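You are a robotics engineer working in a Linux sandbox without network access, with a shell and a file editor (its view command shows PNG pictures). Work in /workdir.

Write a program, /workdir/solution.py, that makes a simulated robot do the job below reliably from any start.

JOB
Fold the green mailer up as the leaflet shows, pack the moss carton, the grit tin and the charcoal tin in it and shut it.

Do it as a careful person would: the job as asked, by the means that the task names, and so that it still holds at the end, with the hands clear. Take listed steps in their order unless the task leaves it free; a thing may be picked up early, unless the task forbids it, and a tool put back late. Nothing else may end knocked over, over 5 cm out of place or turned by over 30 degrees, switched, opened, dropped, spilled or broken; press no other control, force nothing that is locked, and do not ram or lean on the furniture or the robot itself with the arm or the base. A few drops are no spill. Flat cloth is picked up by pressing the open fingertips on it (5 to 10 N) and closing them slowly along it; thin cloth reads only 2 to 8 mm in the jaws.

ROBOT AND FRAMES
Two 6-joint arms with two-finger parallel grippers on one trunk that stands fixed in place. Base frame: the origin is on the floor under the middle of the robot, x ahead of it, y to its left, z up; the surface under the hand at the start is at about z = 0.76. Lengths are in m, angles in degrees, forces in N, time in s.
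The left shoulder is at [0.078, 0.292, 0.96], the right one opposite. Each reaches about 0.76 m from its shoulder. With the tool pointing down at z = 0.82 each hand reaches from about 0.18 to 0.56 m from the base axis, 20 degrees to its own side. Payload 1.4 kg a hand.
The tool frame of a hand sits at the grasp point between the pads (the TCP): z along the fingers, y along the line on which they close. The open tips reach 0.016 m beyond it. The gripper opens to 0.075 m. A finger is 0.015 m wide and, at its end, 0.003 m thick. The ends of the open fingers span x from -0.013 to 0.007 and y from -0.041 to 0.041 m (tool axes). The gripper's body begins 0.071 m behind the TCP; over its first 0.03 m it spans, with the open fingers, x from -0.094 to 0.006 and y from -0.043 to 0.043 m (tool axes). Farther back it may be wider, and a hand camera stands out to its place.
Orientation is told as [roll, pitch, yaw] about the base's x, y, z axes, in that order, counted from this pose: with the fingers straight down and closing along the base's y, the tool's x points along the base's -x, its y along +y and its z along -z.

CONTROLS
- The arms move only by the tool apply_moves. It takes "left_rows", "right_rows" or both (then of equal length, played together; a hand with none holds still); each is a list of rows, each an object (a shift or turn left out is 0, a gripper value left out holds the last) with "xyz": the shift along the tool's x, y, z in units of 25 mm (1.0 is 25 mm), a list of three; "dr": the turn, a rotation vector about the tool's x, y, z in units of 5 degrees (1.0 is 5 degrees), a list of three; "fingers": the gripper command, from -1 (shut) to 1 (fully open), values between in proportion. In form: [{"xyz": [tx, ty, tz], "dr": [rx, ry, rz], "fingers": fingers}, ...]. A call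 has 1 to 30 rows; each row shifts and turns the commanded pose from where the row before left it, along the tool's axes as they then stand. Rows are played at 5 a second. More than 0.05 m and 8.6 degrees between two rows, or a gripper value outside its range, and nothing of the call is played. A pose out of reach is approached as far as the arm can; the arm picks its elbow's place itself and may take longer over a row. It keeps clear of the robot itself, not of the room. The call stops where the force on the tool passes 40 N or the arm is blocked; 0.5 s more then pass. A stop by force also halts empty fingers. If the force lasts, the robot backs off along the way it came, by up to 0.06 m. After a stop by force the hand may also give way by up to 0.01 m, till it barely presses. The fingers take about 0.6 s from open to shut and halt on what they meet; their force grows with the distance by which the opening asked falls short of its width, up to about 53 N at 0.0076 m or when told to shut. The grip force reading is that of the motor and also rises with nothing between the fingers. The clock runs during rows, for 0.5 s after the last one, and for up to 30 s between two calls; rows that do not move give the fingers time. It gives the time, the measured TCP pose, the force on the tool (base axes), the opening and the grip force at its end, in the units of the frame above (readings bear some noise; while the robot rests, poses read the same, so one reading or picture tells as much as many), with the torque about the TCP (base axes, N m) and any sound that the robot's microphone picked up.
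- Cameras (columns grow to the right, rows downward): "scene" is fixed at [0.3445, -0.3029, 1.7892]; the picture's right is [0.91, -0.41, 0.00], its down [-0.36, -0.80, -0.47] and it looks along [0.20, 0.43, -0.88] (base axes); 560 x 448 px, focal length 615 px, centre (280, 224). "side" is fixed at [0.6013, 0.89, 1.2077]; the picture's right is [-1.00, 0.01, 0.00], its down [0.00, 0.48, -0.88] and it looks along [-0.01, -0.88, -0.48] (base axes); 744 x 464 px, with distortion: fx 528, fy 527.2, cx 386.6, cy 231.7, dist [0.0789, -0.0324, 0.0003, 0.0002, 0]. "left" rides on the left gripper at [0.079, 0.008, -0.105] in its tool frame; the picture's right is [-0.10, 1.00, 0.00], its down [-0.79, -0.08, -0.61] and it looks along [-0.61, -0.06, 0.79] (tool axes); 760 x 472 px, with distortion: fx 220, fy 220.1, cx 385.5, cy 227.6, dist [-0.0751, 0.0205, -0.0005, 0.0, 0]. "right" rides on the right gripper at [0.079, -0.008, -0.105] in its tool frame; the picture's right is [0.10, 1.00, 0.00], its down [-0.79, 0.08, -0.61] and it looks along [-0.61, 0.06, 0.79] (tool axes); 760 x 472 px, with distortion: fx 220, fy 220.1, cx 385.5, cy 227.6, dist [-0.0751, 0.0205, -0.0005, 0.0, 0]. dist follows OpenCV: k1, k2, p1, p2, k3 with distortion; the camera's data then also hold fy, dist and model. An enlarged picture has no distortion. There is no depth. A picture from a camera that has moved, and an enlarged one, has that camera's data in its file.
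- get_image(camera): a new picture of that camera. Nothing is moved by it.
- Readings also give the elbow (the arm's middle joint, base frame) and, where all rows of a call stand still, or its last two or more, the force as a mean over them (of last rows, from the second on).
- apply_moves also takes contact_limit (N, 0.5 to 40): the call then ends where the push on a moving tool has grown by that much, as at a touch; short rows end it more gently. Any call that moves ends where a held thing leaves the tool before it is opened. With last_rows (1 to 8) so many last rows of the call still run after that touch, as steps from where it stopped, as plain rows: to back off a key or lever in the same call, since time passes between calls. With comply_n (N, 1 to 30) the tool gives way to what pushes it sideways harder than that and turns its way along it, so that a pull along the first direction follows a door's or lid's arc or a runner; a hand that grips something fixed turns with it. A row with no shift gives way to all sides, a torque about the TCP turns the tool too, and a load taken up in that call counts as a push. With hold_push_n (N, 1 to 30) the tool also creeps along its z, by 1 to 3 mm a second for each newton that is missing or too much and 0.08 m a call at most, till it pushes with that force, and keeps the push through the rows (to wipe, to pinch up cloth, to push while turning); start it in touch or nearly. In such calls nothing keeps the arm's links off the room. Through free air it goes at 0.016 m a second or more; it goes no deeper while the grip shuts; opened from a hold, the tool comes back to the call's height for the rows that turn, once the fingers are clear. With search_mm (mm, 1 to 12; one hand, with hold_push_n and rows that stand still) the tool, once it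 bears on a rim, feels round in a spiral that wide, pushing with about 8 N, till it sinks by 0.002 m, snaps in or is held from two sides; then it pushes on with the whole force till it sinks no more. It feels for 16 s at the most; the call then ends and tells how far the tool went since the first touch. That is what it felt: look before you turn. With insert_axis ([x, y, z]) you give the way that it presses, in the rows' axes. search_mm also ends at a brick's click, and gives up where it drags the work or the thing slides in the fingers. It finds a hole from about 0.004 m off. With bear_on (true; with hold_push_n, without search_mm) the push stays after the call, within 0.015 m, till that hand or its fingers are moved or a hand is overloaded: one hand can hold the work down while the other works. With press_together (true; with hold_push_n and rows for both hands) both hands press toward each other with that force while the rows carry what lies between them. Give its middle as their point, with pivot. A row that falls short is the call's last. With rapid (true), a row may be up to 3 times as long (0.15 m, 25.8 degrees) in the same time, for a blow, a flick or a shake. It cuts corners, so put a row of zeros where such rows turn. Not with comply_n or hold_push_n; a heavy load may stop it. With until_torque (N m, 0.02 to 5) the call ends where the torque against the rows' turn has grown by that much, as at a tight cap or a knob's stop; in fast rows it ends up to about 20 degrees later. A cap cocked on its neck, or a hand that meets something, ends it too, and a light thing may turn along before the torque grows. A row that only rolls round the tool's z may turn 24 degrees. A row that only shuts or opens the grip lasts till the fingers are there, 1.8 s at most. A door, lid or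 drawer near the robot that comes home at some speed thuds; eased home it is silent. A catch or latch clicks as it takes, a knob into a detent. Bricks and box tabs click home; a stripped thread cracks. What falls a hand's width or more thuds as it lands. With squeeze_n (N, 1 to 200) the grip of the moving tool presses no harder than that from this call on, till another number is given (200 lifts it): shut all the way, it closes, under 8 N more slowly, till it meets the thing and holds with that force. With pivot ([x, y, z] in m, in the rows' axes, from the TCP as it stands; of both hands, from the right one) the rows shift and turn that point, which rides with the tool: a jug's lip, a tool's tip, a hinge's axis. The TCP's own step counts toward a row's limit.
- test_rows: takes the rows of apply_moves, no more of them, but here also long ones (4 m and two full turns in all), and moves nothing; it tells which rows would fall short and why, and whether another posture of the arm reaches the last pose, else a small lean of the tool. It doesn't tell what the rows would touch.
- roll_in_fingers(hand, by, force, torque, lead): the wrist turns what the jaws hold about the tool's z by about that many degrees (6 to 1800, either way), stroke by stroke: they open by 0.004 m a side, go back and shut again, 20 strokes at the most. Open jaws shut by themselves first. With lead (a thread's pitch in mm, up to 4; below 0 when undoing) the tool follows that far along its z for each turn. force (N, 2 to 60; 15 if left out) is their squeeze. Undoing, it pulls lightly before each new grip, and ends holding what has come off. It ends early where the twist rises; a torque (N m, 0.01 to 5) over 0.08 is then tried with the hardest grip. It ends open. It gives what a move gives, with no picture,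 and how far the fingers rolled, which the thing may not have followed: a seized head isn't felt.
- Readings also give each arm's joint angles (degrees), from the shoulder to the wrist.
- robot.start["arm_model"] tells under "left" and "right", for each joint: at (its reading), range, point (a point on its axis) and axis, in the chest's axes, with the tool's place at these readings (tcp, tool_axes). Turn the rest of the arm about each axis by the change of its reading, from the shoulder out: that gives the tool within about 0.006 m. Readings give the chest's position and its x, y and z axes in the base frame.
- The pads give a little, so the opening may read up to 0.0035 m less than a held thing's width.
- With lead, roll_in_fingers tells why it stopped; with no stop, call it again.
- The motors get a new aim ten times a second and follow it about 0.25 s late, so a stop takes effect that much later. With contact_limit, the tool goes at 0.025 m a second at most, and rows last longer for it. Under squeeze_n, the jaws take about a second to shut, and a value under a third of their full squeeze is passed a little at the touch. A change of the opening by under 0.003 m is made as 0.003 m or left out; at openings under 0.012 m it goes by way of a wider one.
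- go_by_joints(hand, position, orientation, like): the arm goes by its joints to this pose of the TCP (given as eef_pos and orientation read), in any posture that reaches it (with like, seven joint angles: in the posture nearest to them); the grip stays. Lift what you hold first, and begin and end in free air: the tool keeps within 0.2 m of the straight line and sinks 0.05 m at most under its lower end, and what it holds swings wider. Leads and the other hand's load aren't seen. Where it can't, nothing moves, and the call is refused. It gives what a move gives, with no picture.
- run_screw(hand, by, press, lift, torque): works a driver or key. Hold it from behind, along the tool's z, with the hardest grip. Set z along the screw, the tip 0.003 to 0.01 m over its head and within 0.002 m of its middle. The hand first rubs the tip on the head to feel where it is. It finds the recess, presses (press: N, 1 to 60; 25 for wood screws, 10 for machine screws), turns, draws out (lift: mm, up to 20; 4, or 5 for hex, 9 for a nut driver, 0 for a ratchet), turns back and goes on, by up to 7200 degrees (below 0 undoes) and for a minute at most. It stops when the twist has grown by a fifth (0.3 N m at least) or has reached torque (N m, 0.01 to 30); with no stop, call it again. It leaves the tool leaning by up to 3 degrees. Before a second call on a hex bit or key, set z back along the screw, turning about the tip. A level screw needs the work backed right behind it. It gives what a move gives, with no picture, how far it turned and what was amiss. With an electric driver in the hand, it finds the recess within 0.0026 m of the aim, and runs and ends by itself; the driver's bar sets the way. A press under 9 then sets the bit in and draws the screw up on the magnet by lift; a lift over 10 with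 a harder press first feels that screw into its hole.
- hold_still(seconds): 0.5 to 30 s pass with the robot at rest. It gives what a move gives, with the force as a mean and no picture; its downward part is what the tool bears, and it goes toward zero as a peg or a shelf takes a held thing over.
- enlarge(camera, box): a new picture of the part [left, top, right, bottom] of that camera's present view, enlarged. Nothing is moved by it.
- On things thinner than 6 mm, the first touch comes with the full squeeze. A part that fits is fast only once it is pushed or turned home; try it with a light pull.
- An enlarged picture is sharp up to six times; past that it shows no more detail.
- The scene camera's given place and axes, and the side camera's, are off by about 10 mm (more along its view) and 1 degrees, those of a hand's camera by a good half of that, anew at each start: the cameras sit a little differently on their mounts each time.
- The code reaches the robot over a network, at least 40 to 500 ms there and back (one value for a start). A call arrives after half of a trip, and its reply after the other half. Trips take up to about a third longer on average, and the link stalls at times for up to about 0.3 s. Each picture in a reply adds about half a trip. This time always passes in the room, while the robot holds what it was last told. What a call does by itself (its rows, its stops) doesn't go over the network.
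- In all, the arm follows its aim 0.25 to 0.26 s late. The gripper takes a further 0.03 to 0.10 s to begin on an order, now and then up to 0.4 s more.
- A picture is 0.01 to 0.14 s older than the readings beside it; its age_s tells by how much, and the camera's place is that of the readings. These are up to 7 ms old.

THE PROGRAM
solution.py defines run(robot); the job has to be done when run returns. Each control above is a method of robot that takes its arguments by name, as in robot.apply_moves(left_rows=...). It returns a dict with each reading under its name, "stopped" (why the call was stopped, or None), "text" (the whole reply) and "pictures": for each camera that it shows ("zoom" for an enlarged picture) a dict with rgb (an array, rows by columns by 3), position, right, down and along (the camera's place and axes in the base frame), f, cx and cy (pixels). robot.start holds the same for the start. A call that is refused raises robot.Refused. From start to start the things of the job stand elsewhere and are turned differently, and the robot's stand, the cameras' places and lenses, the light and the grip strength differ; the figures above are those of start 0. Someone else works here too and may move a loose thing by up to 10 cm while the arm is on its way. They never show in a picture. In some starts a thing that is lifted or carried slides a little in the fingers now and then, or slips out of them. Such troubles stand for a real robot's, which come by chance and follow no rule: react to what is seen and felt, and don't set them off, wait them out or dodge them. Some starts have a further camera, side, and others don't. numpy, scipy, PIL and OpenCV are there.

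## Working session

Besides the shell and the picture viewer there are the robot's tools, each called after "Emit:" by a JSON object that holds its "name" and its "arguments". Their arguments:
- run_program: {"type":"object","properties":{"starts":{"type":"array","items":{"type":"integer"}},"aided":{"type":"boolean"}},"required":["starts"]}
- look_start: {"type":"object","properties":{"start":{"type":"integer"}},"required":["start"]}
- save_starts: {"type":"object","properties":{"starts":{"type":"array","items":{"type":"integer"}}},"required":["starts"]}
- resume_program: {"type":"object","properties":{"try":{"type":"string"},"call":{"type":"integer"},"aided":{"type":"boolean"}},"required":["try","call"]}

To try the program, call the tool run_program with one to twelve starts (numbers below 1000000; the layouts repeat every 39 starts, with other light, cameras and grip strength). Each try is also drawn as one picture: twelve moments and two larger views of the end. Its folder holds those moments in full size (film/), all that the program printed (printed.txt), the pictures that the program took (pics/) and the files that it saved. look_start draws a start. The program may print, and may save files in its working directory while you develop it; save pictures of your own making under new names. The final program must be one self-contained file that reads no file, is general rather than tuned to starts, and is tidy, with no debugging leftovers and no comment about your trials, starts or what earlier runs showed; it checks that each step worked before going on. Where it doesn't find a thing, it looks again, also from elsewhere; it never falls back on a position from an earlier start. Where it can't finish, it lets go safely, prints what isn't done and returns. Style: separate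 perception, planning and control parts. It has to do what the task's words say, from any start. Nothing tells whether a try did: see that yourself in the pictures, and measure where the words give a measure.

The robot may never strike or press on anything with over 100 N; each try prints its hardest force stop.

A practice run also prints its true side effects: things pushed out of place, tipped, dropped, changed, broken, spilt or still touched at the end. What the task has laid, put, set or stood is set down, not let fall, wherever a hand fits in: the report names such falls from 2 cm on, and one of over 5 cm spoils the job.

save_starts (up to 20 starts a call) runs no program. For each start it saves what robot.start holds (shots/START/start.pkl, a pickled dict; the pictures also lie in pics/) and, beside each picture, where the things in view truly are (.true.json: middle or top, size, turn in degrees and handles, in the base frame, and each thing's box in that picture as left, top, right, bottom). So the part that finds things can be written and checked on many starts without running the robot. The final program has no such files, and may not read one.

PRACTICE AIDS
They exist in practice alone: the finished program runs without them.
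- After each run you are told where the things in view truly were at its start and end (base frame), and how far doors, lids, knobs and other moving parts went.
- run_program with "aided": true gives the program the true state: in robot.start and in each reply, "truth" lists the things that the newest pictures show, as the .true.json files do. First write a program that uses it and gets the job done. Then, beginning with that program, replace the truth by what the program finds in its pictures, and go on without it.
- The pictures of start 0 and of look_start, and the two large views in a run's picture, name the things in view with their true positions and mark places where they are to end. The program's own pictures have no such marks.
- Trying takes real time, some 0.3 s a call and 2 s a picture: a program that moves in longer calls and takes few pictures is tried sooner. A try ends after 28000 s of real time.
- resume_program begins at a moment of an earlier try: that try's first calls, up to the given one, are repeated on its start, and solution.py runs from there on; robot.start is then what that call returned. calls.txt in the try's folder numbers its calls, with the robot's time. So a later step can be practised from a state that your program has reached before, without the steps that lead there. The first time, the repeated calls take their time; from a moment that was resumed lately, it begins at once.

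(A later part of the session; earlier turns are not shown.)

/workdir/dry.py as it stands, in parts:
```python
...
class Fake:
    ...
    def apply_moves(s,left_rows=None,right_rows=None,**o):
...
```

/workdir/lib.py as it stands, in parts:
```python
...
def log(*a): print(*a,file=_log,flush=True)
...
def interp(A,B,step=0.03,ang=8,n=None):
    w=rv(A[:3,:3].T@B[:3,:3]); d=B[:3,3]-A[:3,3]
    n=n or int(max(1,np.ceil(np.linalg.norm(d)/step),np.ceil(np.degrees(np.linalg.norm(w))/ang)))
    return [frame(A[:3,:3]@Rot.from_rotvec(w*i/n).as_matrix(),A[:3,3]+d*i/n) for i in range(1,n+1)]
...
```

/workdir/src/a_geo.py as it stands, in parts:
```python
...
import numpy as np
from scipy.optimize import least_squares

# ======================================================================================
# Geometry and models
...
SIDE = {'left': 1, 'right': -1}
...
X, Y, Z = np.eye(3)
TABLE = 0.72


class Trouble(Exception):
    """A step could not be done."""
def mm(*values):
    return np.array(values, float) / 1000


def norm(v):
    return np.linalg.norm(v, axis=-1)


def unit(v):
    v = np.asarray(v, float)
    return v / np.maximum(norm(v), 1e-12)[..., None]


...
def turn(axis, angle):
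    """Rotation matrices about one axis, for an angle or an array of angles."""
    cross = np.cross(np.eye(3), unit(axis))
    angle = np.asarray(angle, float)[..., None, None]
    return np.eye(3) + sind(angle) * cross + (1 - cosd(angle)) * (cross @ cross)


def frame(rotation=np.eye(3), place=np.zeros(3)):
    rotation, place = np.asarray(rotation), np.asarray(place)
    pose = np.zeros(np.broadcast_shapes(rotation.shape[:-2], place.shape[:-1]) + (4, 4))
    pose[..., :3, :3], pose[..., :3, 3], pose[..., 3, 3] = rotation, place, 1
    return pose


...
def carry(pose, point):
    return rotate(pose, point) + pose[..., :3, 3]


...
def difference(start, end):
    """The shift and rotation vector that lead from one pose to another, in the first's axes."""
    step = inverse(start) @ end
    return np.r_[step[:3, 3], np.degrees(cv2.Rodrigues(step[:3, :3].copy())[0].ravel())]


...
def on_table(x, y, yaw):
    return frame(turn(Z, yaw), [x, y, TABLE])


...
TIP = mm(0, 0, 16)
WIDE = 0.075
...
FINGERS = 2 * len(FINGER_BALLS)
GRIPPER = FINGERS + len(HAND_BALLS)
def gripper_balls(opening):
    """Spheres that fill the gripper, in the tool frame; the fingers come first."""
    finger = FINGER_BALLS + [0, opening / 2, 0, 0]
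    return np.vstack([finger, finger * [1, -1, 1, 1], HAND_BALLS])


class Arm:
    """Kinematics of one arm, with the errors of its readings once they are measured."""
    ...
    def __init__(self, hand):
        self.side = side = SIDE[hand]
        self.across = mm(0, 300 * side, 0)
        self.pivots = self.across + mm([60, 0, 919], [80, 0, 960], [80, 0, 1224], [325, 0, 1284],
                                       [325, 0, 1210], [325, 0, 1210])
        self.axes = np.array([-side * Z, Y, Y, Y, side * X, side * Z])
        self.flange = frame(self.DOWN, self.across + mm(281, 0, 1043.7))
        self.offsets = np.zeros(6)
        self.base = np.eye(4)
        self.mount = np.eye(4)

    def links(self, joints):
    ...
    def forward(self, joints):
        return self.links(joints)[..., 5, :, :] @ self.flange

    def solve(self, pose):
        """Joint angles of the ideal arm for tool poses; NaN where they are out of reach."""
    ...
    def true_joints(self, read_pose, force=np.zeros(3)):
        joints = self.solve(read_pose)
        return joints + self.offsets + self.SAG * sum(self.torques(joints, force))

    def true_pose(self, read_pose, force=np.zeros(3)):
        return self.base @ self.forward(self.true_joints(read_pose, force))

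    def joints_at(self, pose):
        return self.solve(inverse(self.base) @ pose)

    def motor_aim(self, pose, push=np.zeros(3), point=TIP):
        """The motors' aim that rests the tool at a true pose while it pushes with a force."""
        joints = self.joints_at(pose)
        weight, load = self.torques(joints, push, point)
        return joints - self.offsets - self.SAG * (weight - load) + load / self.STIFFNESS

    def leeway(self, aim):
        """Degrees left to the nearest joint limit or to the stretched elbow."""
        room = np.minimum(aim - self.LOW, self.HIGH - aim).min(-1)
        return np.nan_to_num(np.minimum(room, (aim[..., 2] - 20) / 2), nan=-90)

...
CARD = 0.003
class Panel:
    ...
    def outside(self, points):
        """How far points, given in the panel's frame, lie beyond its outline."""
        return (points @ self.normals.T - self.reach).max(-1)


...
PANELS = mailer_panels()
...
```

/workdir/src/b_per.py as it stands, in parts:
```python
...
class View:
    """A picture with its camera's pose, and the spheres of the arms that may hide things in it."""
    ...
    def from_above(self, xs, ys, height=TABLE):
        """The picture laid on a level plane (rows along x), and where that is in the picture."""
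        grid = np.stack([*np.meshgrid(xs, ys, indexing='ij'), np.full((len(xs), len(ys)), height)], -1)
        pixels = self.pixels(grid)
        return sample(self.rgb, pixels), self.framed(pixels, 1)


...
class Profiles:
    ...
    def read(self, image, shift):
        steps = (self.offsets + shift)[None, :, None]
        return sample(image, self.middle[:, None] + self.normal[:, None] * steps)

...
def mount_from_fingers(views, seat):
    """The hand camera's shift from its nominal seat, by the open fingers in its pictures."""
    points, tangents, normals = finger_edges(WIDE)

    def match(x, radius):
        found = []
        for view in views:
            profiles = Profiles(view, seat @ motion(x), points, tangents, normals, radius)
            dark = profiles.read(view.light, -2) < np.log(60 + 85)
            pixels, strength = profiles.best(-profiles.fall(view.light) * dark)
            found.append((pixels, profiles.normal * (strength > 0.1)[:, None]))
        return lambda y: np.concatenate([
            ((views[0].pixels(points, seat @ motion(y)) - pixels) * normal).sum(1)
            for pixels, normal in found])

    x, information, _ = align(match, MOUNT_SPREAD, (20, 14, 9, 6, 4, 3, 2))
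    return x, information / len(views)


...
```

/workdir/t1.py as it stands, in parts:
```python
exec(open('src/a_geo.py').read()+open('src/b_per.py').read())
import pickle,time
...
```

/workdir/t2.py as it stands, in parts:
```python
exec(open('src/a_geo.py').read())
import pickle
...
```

```bash
cd /workdir && cat > src/c_plan.py <<'E'


# ======================================================================================
# Planning
# ======================================================================================

class Block:
    """A box that the arms keep a distance from."""

    def __init__(self, low, high, distance, pose=np.eye(4)):
        self.low, self.high, self.distance, self.pose = np.array(low), np.array(high), distance, pose

    def gaps(self, points):
        local = (points - self.pose[:3, 3]) @ self.pose[:3, :3]
        beyond = np.maximum(self.low - local, local - self.high)
        return norm(np.maximum(beyond, 0)) + np.minimum(beyond.max(-1), 0) - self.distance


BEAM = Block([-0.2, -0.43, 0.83], [0.2, 0.43, 0.893], 0.008)
TABLE_WIDTH = 0.92
TRAY = mm(130, 57.5)


class Room:
    """The table's edges, the tray, and the blocks that stand for what is around them."""

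    def __init__(self, front, left, tray=None):
        self.front, self.left, self.tray = front, left, tray
        self.table = Block([front - 0.02, -2, 0], [2, 2, TABLE], 0)
        self.around = [BEAM, Block([-1, left + 0.01, 0], [2, 2, 0.93], 0.008),
                       Block([-1, -2, 0], [2, left - TABLE_WIDTH - 0.02, 0.9], 0.008),
                       Block([front + 0.5, -2, 0], [2, 2, 1.05], 0)]
        self.on_tray = [] if tray is None else [Block([*-TRAY, 0], [*TRAY, 0.028], 0.003, tray)]

    def tray_corners(self):
        return carry(self.tray, [[*(TRAY * signs), 0] for signs in itertools.product((1, -1), (1, -1))])


def lean(pitch, roll, spin):
    """A tool orientation that points forward by pitch and to the left by roll."""
    return turn(Y, -np.asarray(pitch)) @ turn(X, roll) @ turn(Z, spin) @ Arm.DOWN


def around(best, reach, step=10):
    """Values near a preferred one, each with its cost."""
    return [(best + k * step, (k * step / 30) ** 2) for k in range(-(reach // step), reach // step + 1)]


def either(*values):
    return [(value, 0) for value in values]


def postures(pose, pitches, rolls, spins):
    """Tool orientations in a frame and their costs, from choices of pitch, roll and spin."""
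    choices = np.array(list(itertools.product(pitches, rolls, spins)))
    return pose[:3, :3] @ lean(*choices[..., 0].T), choices[..., 1].sum(1)


class Way:
    """A waypoint of the fingers, and the mailer as it stands when they are there.

    push is the force to exert; touch names the panels that the fingers may meet; facing is the
    direction in which the place lies from the shut tips; swing turns the tool with its work;
    finger picks the inner face of one finger (by its sign along the tool's y) as the point.
    """

    def __init__(self, place, mailer, opening=0., push=np.zeros(3), touch=(), facing=np.zeros(3),
                 swing=np.eye(3), finger=0):
        self.place, self.mailer, self.opening, self.push = place, mailer, opening, push
        self.touch, self.facing, self.swing = touch, facing, swing
        self.point = TIP + finger * opening / 2 * Y

    def poses(self, rotations):
        rotations = self.swing @ rotations
        bulk = abs(self.facing @ rotations) @ mm(6, 2.5, 0)
        return frame(rotations, self.place - bulk[..., None] * self.facing - rotations @ self.point)


class Stroke:
    """Waypoints of one hand with the tool orientation that was chosen for them."""

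    def __init__(self, hand, ways, rotation, margin=0., cost=0.):
        self.hand, self.ways, self.rotation, self.margin = hand, ways, rotation, margin
        self.score = min(margin, 0.008) - 0.002 * cost
        self.poses = np.array([way.poses(rotation) for way in ways])

    def part(self, start, end=None):
        return Stroke(self.hand, self.ways[start:end], self.rotation)


def sphere_gaps(centres, radii, others, other_radii):
    """The least gap from each of several sets of spheres to another set."""
    squares = (centres ** 2).sum(-1)[..., None] + (others ** 2).sum(-1) - 2 * centres @ others.T
    return (np.sqrt(np.maximum(squares, 0)) - radii[:, None] - other_radii).min((-1, -2))


class Planner:
    """Chooses orientations and paths that are within reach and clear of everything."""

    APART = 0.028
    TOLERANCE = 0.002

    def __init__(self, arms, room):
        self.arms, self.room = arms, room
        self.random = np.random.default_rng(0)
        depth = TIP[2] - gripper_balls(0)[:, 2]
        self.keep = np.full(len(arms['left'].balls(Arm.DRAWN_AT, 0)[1]), 0.015)
        self.keep[:GRIPPER] = np.minimum(0.08 * depth - 0.001, 0.008)

    def margins(self, hand, joints, opening, mailer, other, touch=(), keep=None):
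        """How much more room than needed the arm has at each of several postures."""
        centres, radii = self.arms[hand].balls(joints, opening)
        needed = radii + (self.keep if keep is None else keep)
        gaps = np.min([block.gaps(centres) for block in self.room.around], 0)
        near = np.min([block.gaps(centres) for block in [self.room.table] + self.room.on_tray], 0)
        first = FINGERS if 'table' in touch else 0
        gaps[:, first:] = np.minimum(gaps, near)[:, first:]
        for name, pose in mailer.frames.items():
            part = slice(FINGERS if name in touch else 0, -8)
            local = (centres[:, part] - pose[:3, 3]) @ pose[:3, :3]
            gap = np.hypot(np.maximum(PANELS[name].outside(local), 0), local[..., 2]) - CARD / 2
            gaps[:, part] = np.minimum(gaps[:, part], gap)
        itself = (norm(centres[:, -12:] - centres[:, GRIPPER - 1, None]) - radii[-12:]).min(1) - 0.04
        least = np.minimum((gaps - needed).min(1), itself)
        if other is not None:
            least = np.minimum(least, sphere_gaps(centres, radii, *other) - self.APART)
        return least

    def swept(self, stroke):
        """The spheres that an arm fills in the course of a stroke."""
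        arm = self.arms[stroke.hand]
        parts = [arm.balls(arm.joints_at(pose), way.opening) for pose, way in zip(stroke.poses, stroke.ways)]
        return tuple(np.concatenate(part) for part in zip(*parts))

    def strokes(self, hand, ways, choices, other=None):
        """All orientations in which a hand can follow waypoints, the best one first."""
        arm, (rotations, costs) = self.arms[hand], choices
        margins = np.full(len(costs), np.inf)
        for way in ways:
            aims = arm.motor_aim(way.poses(rotations), way.push, way.point)
            free = arm.leeway(arm.joints_at(way.poses(rotations)))
            margins = np.minimum(margins, np.minimum(arm.leeway(aims), free) / 1000 - 0.005)
        for way in [ways[-1], *ways[:-1]]:
            alive = margins > -self.TOLERANCE
            if alive.any():
                joints = arm.joints_at(way.poses(rotations[alive]))
                margins[alive] = np.minimum(margins[alive], self.margins(
                    hand, joints, way.opening, way.mailer, other, way.touch))
        best = np.argsort(0.002 * costs - np.minimum(margins, 0.008))
        best = best[margins[best] > -self.TOLERANCE][:60]
        return [Stroke(hand, ways, rotations[i], margins[i], costs[i]) for i in best]

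    def pair(self, firsts, seconds):
        """The best two strokes, one from each list, that keep the arms apart."""
        def thinned(strokes, count):
            return [(s, self.swept(s.part(0) if len(s.ways) < 5 else
                                   Stroke(s.hand, s.ways[::-2], s.rotation)))
                    for s in sorted(strokes, key=lambda s: -s.score)[:count]]

        best, best_score = None, -np.inf
        others = thinned(seconds, 30)
        for first, balls in thinned(firsts, 80):
            for second, other in others:
                if first.score + second.score > best_score:
                    spare = sphere_gaps(*balls, *other) - self.APART
                    score = first.score + second.score + min(spare - 0.015, 0)
                    if spare > 0 and score > best_score:
                        best, best_score = (first, second), score
        return best

    def path(self, hand, start, goal, opening, mailer, other):
        """Closely spaced joint angles that lead from one posture to another, or None."""
        arm = self.arms[hand]
        ends = np.array([start, goal])
        poses = arm.base @ arm.forward(ends)
        keep = np.maximum(self.keep + 0.008, 0.014)
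        allowed = np.minimum(self.margins(hand, ends, opening, mailer, other, keep=keep), 0) - 0.002

        def clear(joints):
            tips = carry(arm.base @ arm.forward(joints), TIP)
            bound = (allowed + 0.15 * norm(tips[:, None] - carry(poses, TIP))).min(1)
            return self.margins(hand, joints, opening, mailer, other, keep=keep) >= np.minimum(bound, 0)

        def travel(joints, others):
            return norm(arm.balls(joints, 0)[0][..., ::9, :] - arm.balls(others, 0)[0][..., ::9, :]).max(-1)

        def leg(a, b, spacing):
            return np.linspace(a, b, int(travel(a, b) / spacing) + 2)

        if clear(leg(start, goal, 0.008)).all():
            return leg(start, goal, 0.02)
        for count, scatter in ((40, 1), (120, 1.5), (240, 2.5)):
            nodes = self.stopovers(arm, ends, poses, count, scatter)
            nodes = np.vstack([ends, nodes[clear(nodes)]])
            marks = arm.balls(nodes, 0)[0][:, ::9]
            lengths = norm(marks[:, None] - marks).max(-1) + 0.03
            checked = set()
            for _ in range(6 * count):
                before = dijkstra(lengths, indices=1, return_predecessors=True)[1]
                if before[0] < 0:
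                    break
                route = [0]
                while route[-1] != 1:
                    route.append(before[route[-1]])
                for i, j in zip(route, route[1:]):
                    if (i, j) not in checked and not clear(leg(nodes[i], nodes[j], 0.008)).all():
                        lengths[i, j] = lengths[j, i] = np.inf
                        break
                    checked.add((i, j))
                else:
                    return np.vstack([leg(nodes[i], nodes[j], 0.02) for i, j in zip(route, route[1:])])
        return None

    def stopovers(self, arm, ends, poses, count, scatter):
        """Postures to pass through: drawn back from either end, or raised between them."""
        drawn = [frame(place=distance * way) @ pose for pose in poses
                 for way in (Z, -pose[:3, 2], unit(Z - pose[:3, 2]), unit(Z - X), unit(Z + arm.side * Y))
                 for distance in (0.03, 0.06, 0.1, 0.16, 0.22)]
        shares = np.clip(self.random.uniform(-0.3, 1.3, (count, 1)), 0, 1)
        joints = ends[0] + shares * (ends[1] - ends[0])
        joints[:, 3:] += self.random.normal(0, 10 * scatter, (count, 3))
        shifts = self.random.normal([-0.02, 0.03 * arm.side, 0.08], 0.04 * scatter, (count, 3))
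        nodes = arm.joints_at(np.vstack([drawn, frame(place=shifts) @ arm.base @ arm.forward(joints)]))
        return nodes[arm.leeway(nodes) > 3]
E
cat > src/d_ctl.py <<'E'


# ======================================================================================
# Control
# ======================================================================================

class Bump(Trouble):
    """A move was stopped before its end."""


class Hands:
    """Moves the two hands through true poses with given pushes, and takes the pictures."""

    def __init__(self, robot):
        self.robot, self.reading = robot, robot.start
        self.arms = {hand: Arm(hand) for hand in SIDE}
        self.aim = {hand: self.read_pose(hand) for hand in SIDE}
        self.opening = {hand: self.reading[f'{hand}_opening'] for hand in SIDE}
        self.push = {hand: np.zeros(3) for hand in SIDE}
        self.cameras = {}

    def read_pose(self, hand):
        roll, pitch, yaw = self.reading[f'{hand}_orientation']
        return frame(turn(Z, yaw) @ turn(Y, pitch) @ turn(X, roll) @ Arm.DOWN,
                     self.reading[f'{hand}_eef_pos'])

    def joints(self, hand):
        return self.arms[hand].true_joints(self.read_pose(hand), -self.push[hand])

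    def pose(self, hand):
        return self.arms[hand].true_pose(self.read_pose(hand), -self.push[hand])

    def tip(self, hand, point=TIP):
        return carry(self.pose(hand), point)

    def width(self, hand):
        return self.reading[f'{hand}_opening']

    def balls(self, hand):
        return self.arms[hand].balls(self.joints(hand), self.width(hand))

    def view(self, camera, box=None):
        """A new picture, with the camera's pose as far as it has been measured."""
        if box is None:
            picture = self.robot.get_image(camera=camera)['pictures'][camera]
        else:
            picture = self.robot.enlarge(camera=camera, box=box)['pictures']['zoom']
        view = View(picture)
        if camera in self.cameras:
            view.pose = self.cameras[camera]
        elif camera in SIDE and self.arms[camera].mount is not None:
            view.pose = self.pose(camera) @ self.arms[camera].mount
        view.blockers = tuple(np.concatenate(part) for part in zip(*map(self.balls, SIDE)))
        return view

    def play(self, steps, rest=2, **options):
        """Play each hand's list of (motors' aim, opening), one row for each, and let them rest."""
        rows = {}
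        for hand, aims in steps.items():
            rows[hand] = []
            for aim, opening in aims:
                pose = self.arms[hand].forward(aim)
                step = difference(self.aim[hand], pose)
                rows[hand].append({'xyz': (step[:3] / 0.025).tolist(), 'dr': (step[3:] / 5).tolist(),
                                   'fingers': float(np.clip(2 * opening / WIDE - 1, -1, 1))})
                self.aim[hand], self.opening[hand] = pose, opening
        count = max(map(len, rows.values())) + rest
        for first in range(0, count, 30):
            self.reading = self.robot.apply_moves(**options, **{
                f'{hand}_rows': (part + [{}] * count)[first:min(first + 30, count)]
                for hand, part in rows.items()})
            if self.reading['stopped'] or 'approached as far as' in self.reading['text']:
                for hand in rows:
                    self.aim[hand], self.push[hand] = self.read_pose(hand), np.zeros(3)
                raise Bump(self.reading['stopped'] or 'a pose was out of reach')

    def rows_between(self, hand, start, end):
        step = difference(*self.arms[hand].forward(np.array([start, end])))
        return max(norm(step[:3]) / 0.036, norm(step[3:]) / 7.5)

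    def travel(self, hand, path, opening, rest=1):
        """Follow closely spaced joint angles through free air."""
        arm = self.arms[hand]
        aims = np.vstack([arm.solve(self.aim[hand]), arm.motor_aim(arm.base @ arm.forward(path[1:]))])
        times = np.cumsum([0] + [self.rows_between(hand, a, b) + 1e-6 for a, b in zip(aims, aims[1:])])
        count = int(times[-1] + 3)
        speeds = np.minimum(1, 0.35 * np.minimum(np.arange(count) + 1, count - np.arange(count)))
        ticks = np.cumsum(speeds) / speeds.sum() * times[-1]
        self.push[hand] = np.zeros(3)
        self.play({hand: [(np.array([np.interp(t, times, column) for column in aims.T]), opening)
                          for t in ticks]}, rest)

    def follow(self, *strokes, speed=0.06, rest=2, **options):
        """Run strokes of one hand or of both, waypoint by waypoint and in step."""
        steps = {stroke.hand: [] for stroke in strokes}
        last = {hand: (self.arms[hand].solve(self.aim[hand]), self.opening[hand], self.tip(hand))
                for hand in steps}
        for index in range(len(strokes[0].ways)):
            goals, count = {}, 1
            for stroke in strokes:
                hand, way, pose = stroke.hand, stroke.ways[index], stroke.poses[index]
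                aim = self.arms[hand].motor_aim(pose, way.push, way.point)
                if np.isnan(aim).any():
                    raise Trouble('a pose is out of reach')
                goals[hand], self.push[hand] = (aim, way.opening, carry(pose, TIP)), way.push
                count = max(count, self.rows_between(hand, last[hand][0], aim),
                            5 * norm(goals[hand][2] - last[hand][2]) / speed - 0.3)
            count = int(np.ceil(count))
            for hand, goal in goals.items():
                steps[hand] += zip(*(np.linspace(a, b, count + 1)[1:]
                                     for a, b in zip(last[hand][:2], goal[:2])))
            last = goals
        self.play(steps, rest, **options)

    def grip(self, hand, opening, rest=4, **options):
        self.play({hand: [(self.arms[hand].solve(self.aim[hand]), opening)]}, rest, **options)
E
python3 - <<'E'
import re
s=open('/workdir/src/a_geo.py').read()
s=s.replace("from scipy.optimize import least_squares\n","from scipy.optimize import least_squares\nfrom scipy.sparse.csgraph import dijkstra\n").replace("        self.mount = np.eye(4)\n","        self.mount = None\n")
open('/workdir/src/a_geo.py','w').write(s)
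E
cat > t4.py <<'E'
exec(open('src/a_geo.py').read()+open('src/b_per.py').read())
import pickle
ims=[]
for st in (0,1,5,7,15,19,22,24):
    s=pickle.load(open(f'shots/{st}/start.pkl','rb')); v=View(s['pictures']['scene'])
    xs,ys=np.arange(1.0,0.0,-.003),np.arange(.8,-.65,-.003)
    rgb,fr=v.from_above(xs,ys); im=(rgb*fr[...,None])[...,::-1].astype(np.uint8).copy()
    for x in np.arange(.1,1,.1): cv2.line(im,(0,int((1-x)/.003)),(8,int((1-x)/.003)),(0,255,255))
    for y in np.arange(-.6,.8,.1): cv2.line(im,(int((.8-y)/.003),0),(int((.8-y)/.003),8 if abs(y)>.01 else 20),(0,255,255))
    cv2.putText(im,str(st),(10,30),0,.7,(0,255,255),2); ims.append(im)
cv2.imwrite('v/a.png',np.vstack([np.hstack(ims[:4]),np.hstack(ims[4:])]))
E
python3 t4.py
```

```text
(no output)
```

View /workdir/v/a.png

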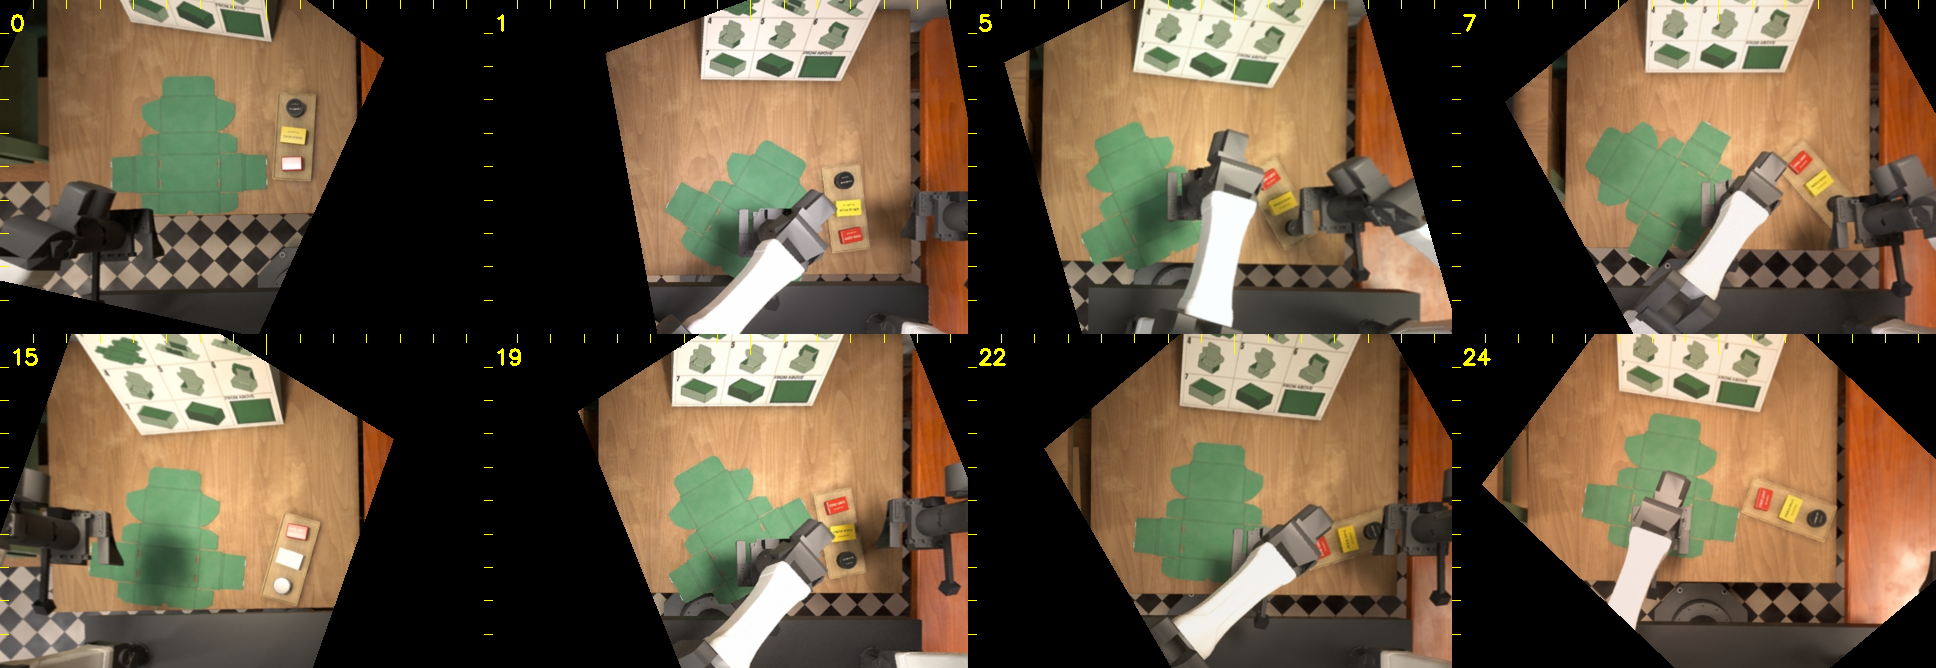

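```bash
cd /workdir && cat >> src/b_per.py <<'E'


def chroma(rgb):
    logs = np.log(rgb + 8)
    return np.stack([logs[..., 1] - logs[..., 0], logs[..., 2] - logs[..., 1]], -1)


def find_table(view):
    """The x of the table's front edge and the y of its left edge."""
    cell = 0.004
    xs, ys = np.arange(0.08, 0.75, cell), np.arange(-0.65, 0.85, cell)
    rgb, framed = view.from_above(xs, ys)
    colour, light = chroma(rgb), np.log(rgb[..., 0] + 8)
    warm = framed & (colour[..., 0] < -0.15) & (xs[:, None] > 0.4) & (abs(ys - 0.1) < 0.35)
    wood = (norm(colour - np.median(colour[warm], 0)) < 0.12) & (light > np.median(light[warm]) - 0.9)

    def border(axis, way):
        """Where wood ends in a marked step, going one way along an axis."""
        inner, outer = (np.roll(light, k * way, axis) for k in (2, -2))
        ends = ~np.roll(wood, -2 * way, axis) | (abs(inner - outer) > 0.25)
        return np.roll(wood, 2 * way, axis) & np.roll(framed, -3 * way, axis) & ends

    def middle_of_peak(scores, places, low, high):
        scores = np.convolve(scores, np.ones(4), 'same')
        return places[np.argmax(scores * (places > low) * (places < high))]

    front = middle_of_peak(border(0, -1)[:, abs(ys - 0.1) < 0.45].sum(1), xs, 0.1, 0.45)
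    rows = xs > front + 0.02
    sides = border(1, 1)[rows].sum(0) + np.roll(border(1, -1)[rows].sum(0), round(TABLE_WIDTH / cell))
    return front, middle_of_peak(sides, ys, 0.35, 0.75)
E
python3 - <<'E'
s=open('/workdir/src/c_plan.py').read().replace("TABLE_WIDTH = 0.92\nTRAY = mm(130, 57.5)\n","")
open('/workdir/src/c_plan.py','w').write(s)
s=open('/workdir/src/a_geo.py').read().replace("TABLE = 0.72\n","TABLE = 0.72\nTABLE_WIDTH = 0.92\nTRAY = np.array([0.13, 0.0575])\n")
open('/workdir/src/a_geo.py','w').write(s)
E
cat > t4.py <<'E'
exec(open('src/a_geo.py').read()+open('src/b_per.py').read())
import pickle,json,glob
R={}
for st in range(25):
    s=pickle.load(open(f'shots/{st}/start.pkl','rb')); v=View(s['pictures']['scene'])
    T={t['name']:t for f in glob.glob(f'shots/{st}/pics/*.true.json') for t in json.load(open(f))['things']}
    f,l=find_table(v); a,b=(np.array(T[n]['centre'][:2]) for n in('grit tin','charcoal tin'))
    tray=on_table(*(a+b)/2,np.degrees(np.arctan2(*(b-a)[::-1])))
    c=carry(tray,[[*(TRAY*g),0] for g in itertools.product((1,-1),(1,-1))]); m=T['green mailer']
    R[st]=dict(front=f,left=l,tray=tray,blank=on_table(*m['centre'][:2],m['yaw']+90),items={n:T[n] for n in('grit tin','moss carton','charcoal tin')})
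    print(st,'front %.2f left %.2f trayleft %.2f room %.2f blank %.2f %.2f'%(f,l,c[:,1].max(),l-c[:,1].max(),m['centre'][0]-f,l-m['centre'][1]),end=' | ' if st%2==0 else '\n')
pickle.dump(R,open('layouts.pkl','wb'))
E
python3 t4.py
```

```text
0 front 0.36 left 0.66 trayleft -0.03 room 0.69 blank 0.14 0.44 | 1 front 0.18 left 0.44 trayleft -0.21 room 0.65 blank 0.11 0.41
2 front 0.28 left 0.49 trayleft -0.17 room 0.65 blank 0.12 0.42 | 3 front 0.25 left 0.54 trayleft -0.08 room 0.61 blank 0.09 0.41
4 front 0.26 left 0.43 trayleft -0.20 room 0.63 blank 0.15 0.37 | 5 front 0.21 left 0.58 trayleft -0.02 room 0.60 blank 0.14 0.35
6 front 0.17 left 0.56 trayleft -0.02 room 0.58 blank 0.16 0.31 | 7 front 0.26 left 0.46 trayleft -0.14 room 0.60 blank 0.18 0.32
8 front 0.28 left 0.44 trayleft -0.21 room 0.65 blank 0.12 0.40 | 9 front 0.32 left 0.49 trayleft -0.14 room 0.63 blank 0.12 0.37
10 front 0.27 left 0.47 trayleft -0.16 room 0.63 blank 0.18 0.32 | 11 front 0.21 left 0.55 trayleft -0.06 room 0.61 blank 0.15 0.39
12 front 0.28 left 0.57 trayleft -0.10 room 0.67 blank 0.15 0.30 | 13 front 0.20 left 0.64 trayleft -0.01 room 0.64 blank 0.16 0.41
14 front 0.24 left 0.43 trayleft -0.20 room 0.63 blank 0.09 0.35 | 15 front 0.18 left 0.65 trayleft 0.01 room 0.64 blank 0.12 0.36
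16 front 0.28 left 0.59 trayleft -0.05 room 0.63 blank 0.14 0.33 | 17 front 0.26 left 0.58 trayleft -0.05 room 0.63 blank 0.16 0.34
18 front 0.24 left 0.45 trayleft -0.19 room 0.64 blank 0.09 0.40 | 19 front 0.23 left 0.47 trayleft -0.21 room 0.67 blank 0.12 0.46
20 front 0.21 left 0.46 trayleft -0.13 room 0.60 blank 0.19 0.36 | 21 front 0.17 left 0.55 trayleft -0.17 room 0.71 blank 0.19 0.39
22 front 0.22 left 0.43 trayleft -0.18 room 0.62 blank 0.15 0.36 | 23 front 0.26 left 0.60 trayleft -0.01 room 0.60 blank 0.20 0.40
24 front 0.26 left 0.57 trayleft -0.05 room 0.62 blank 0.21 0.38 | 
```

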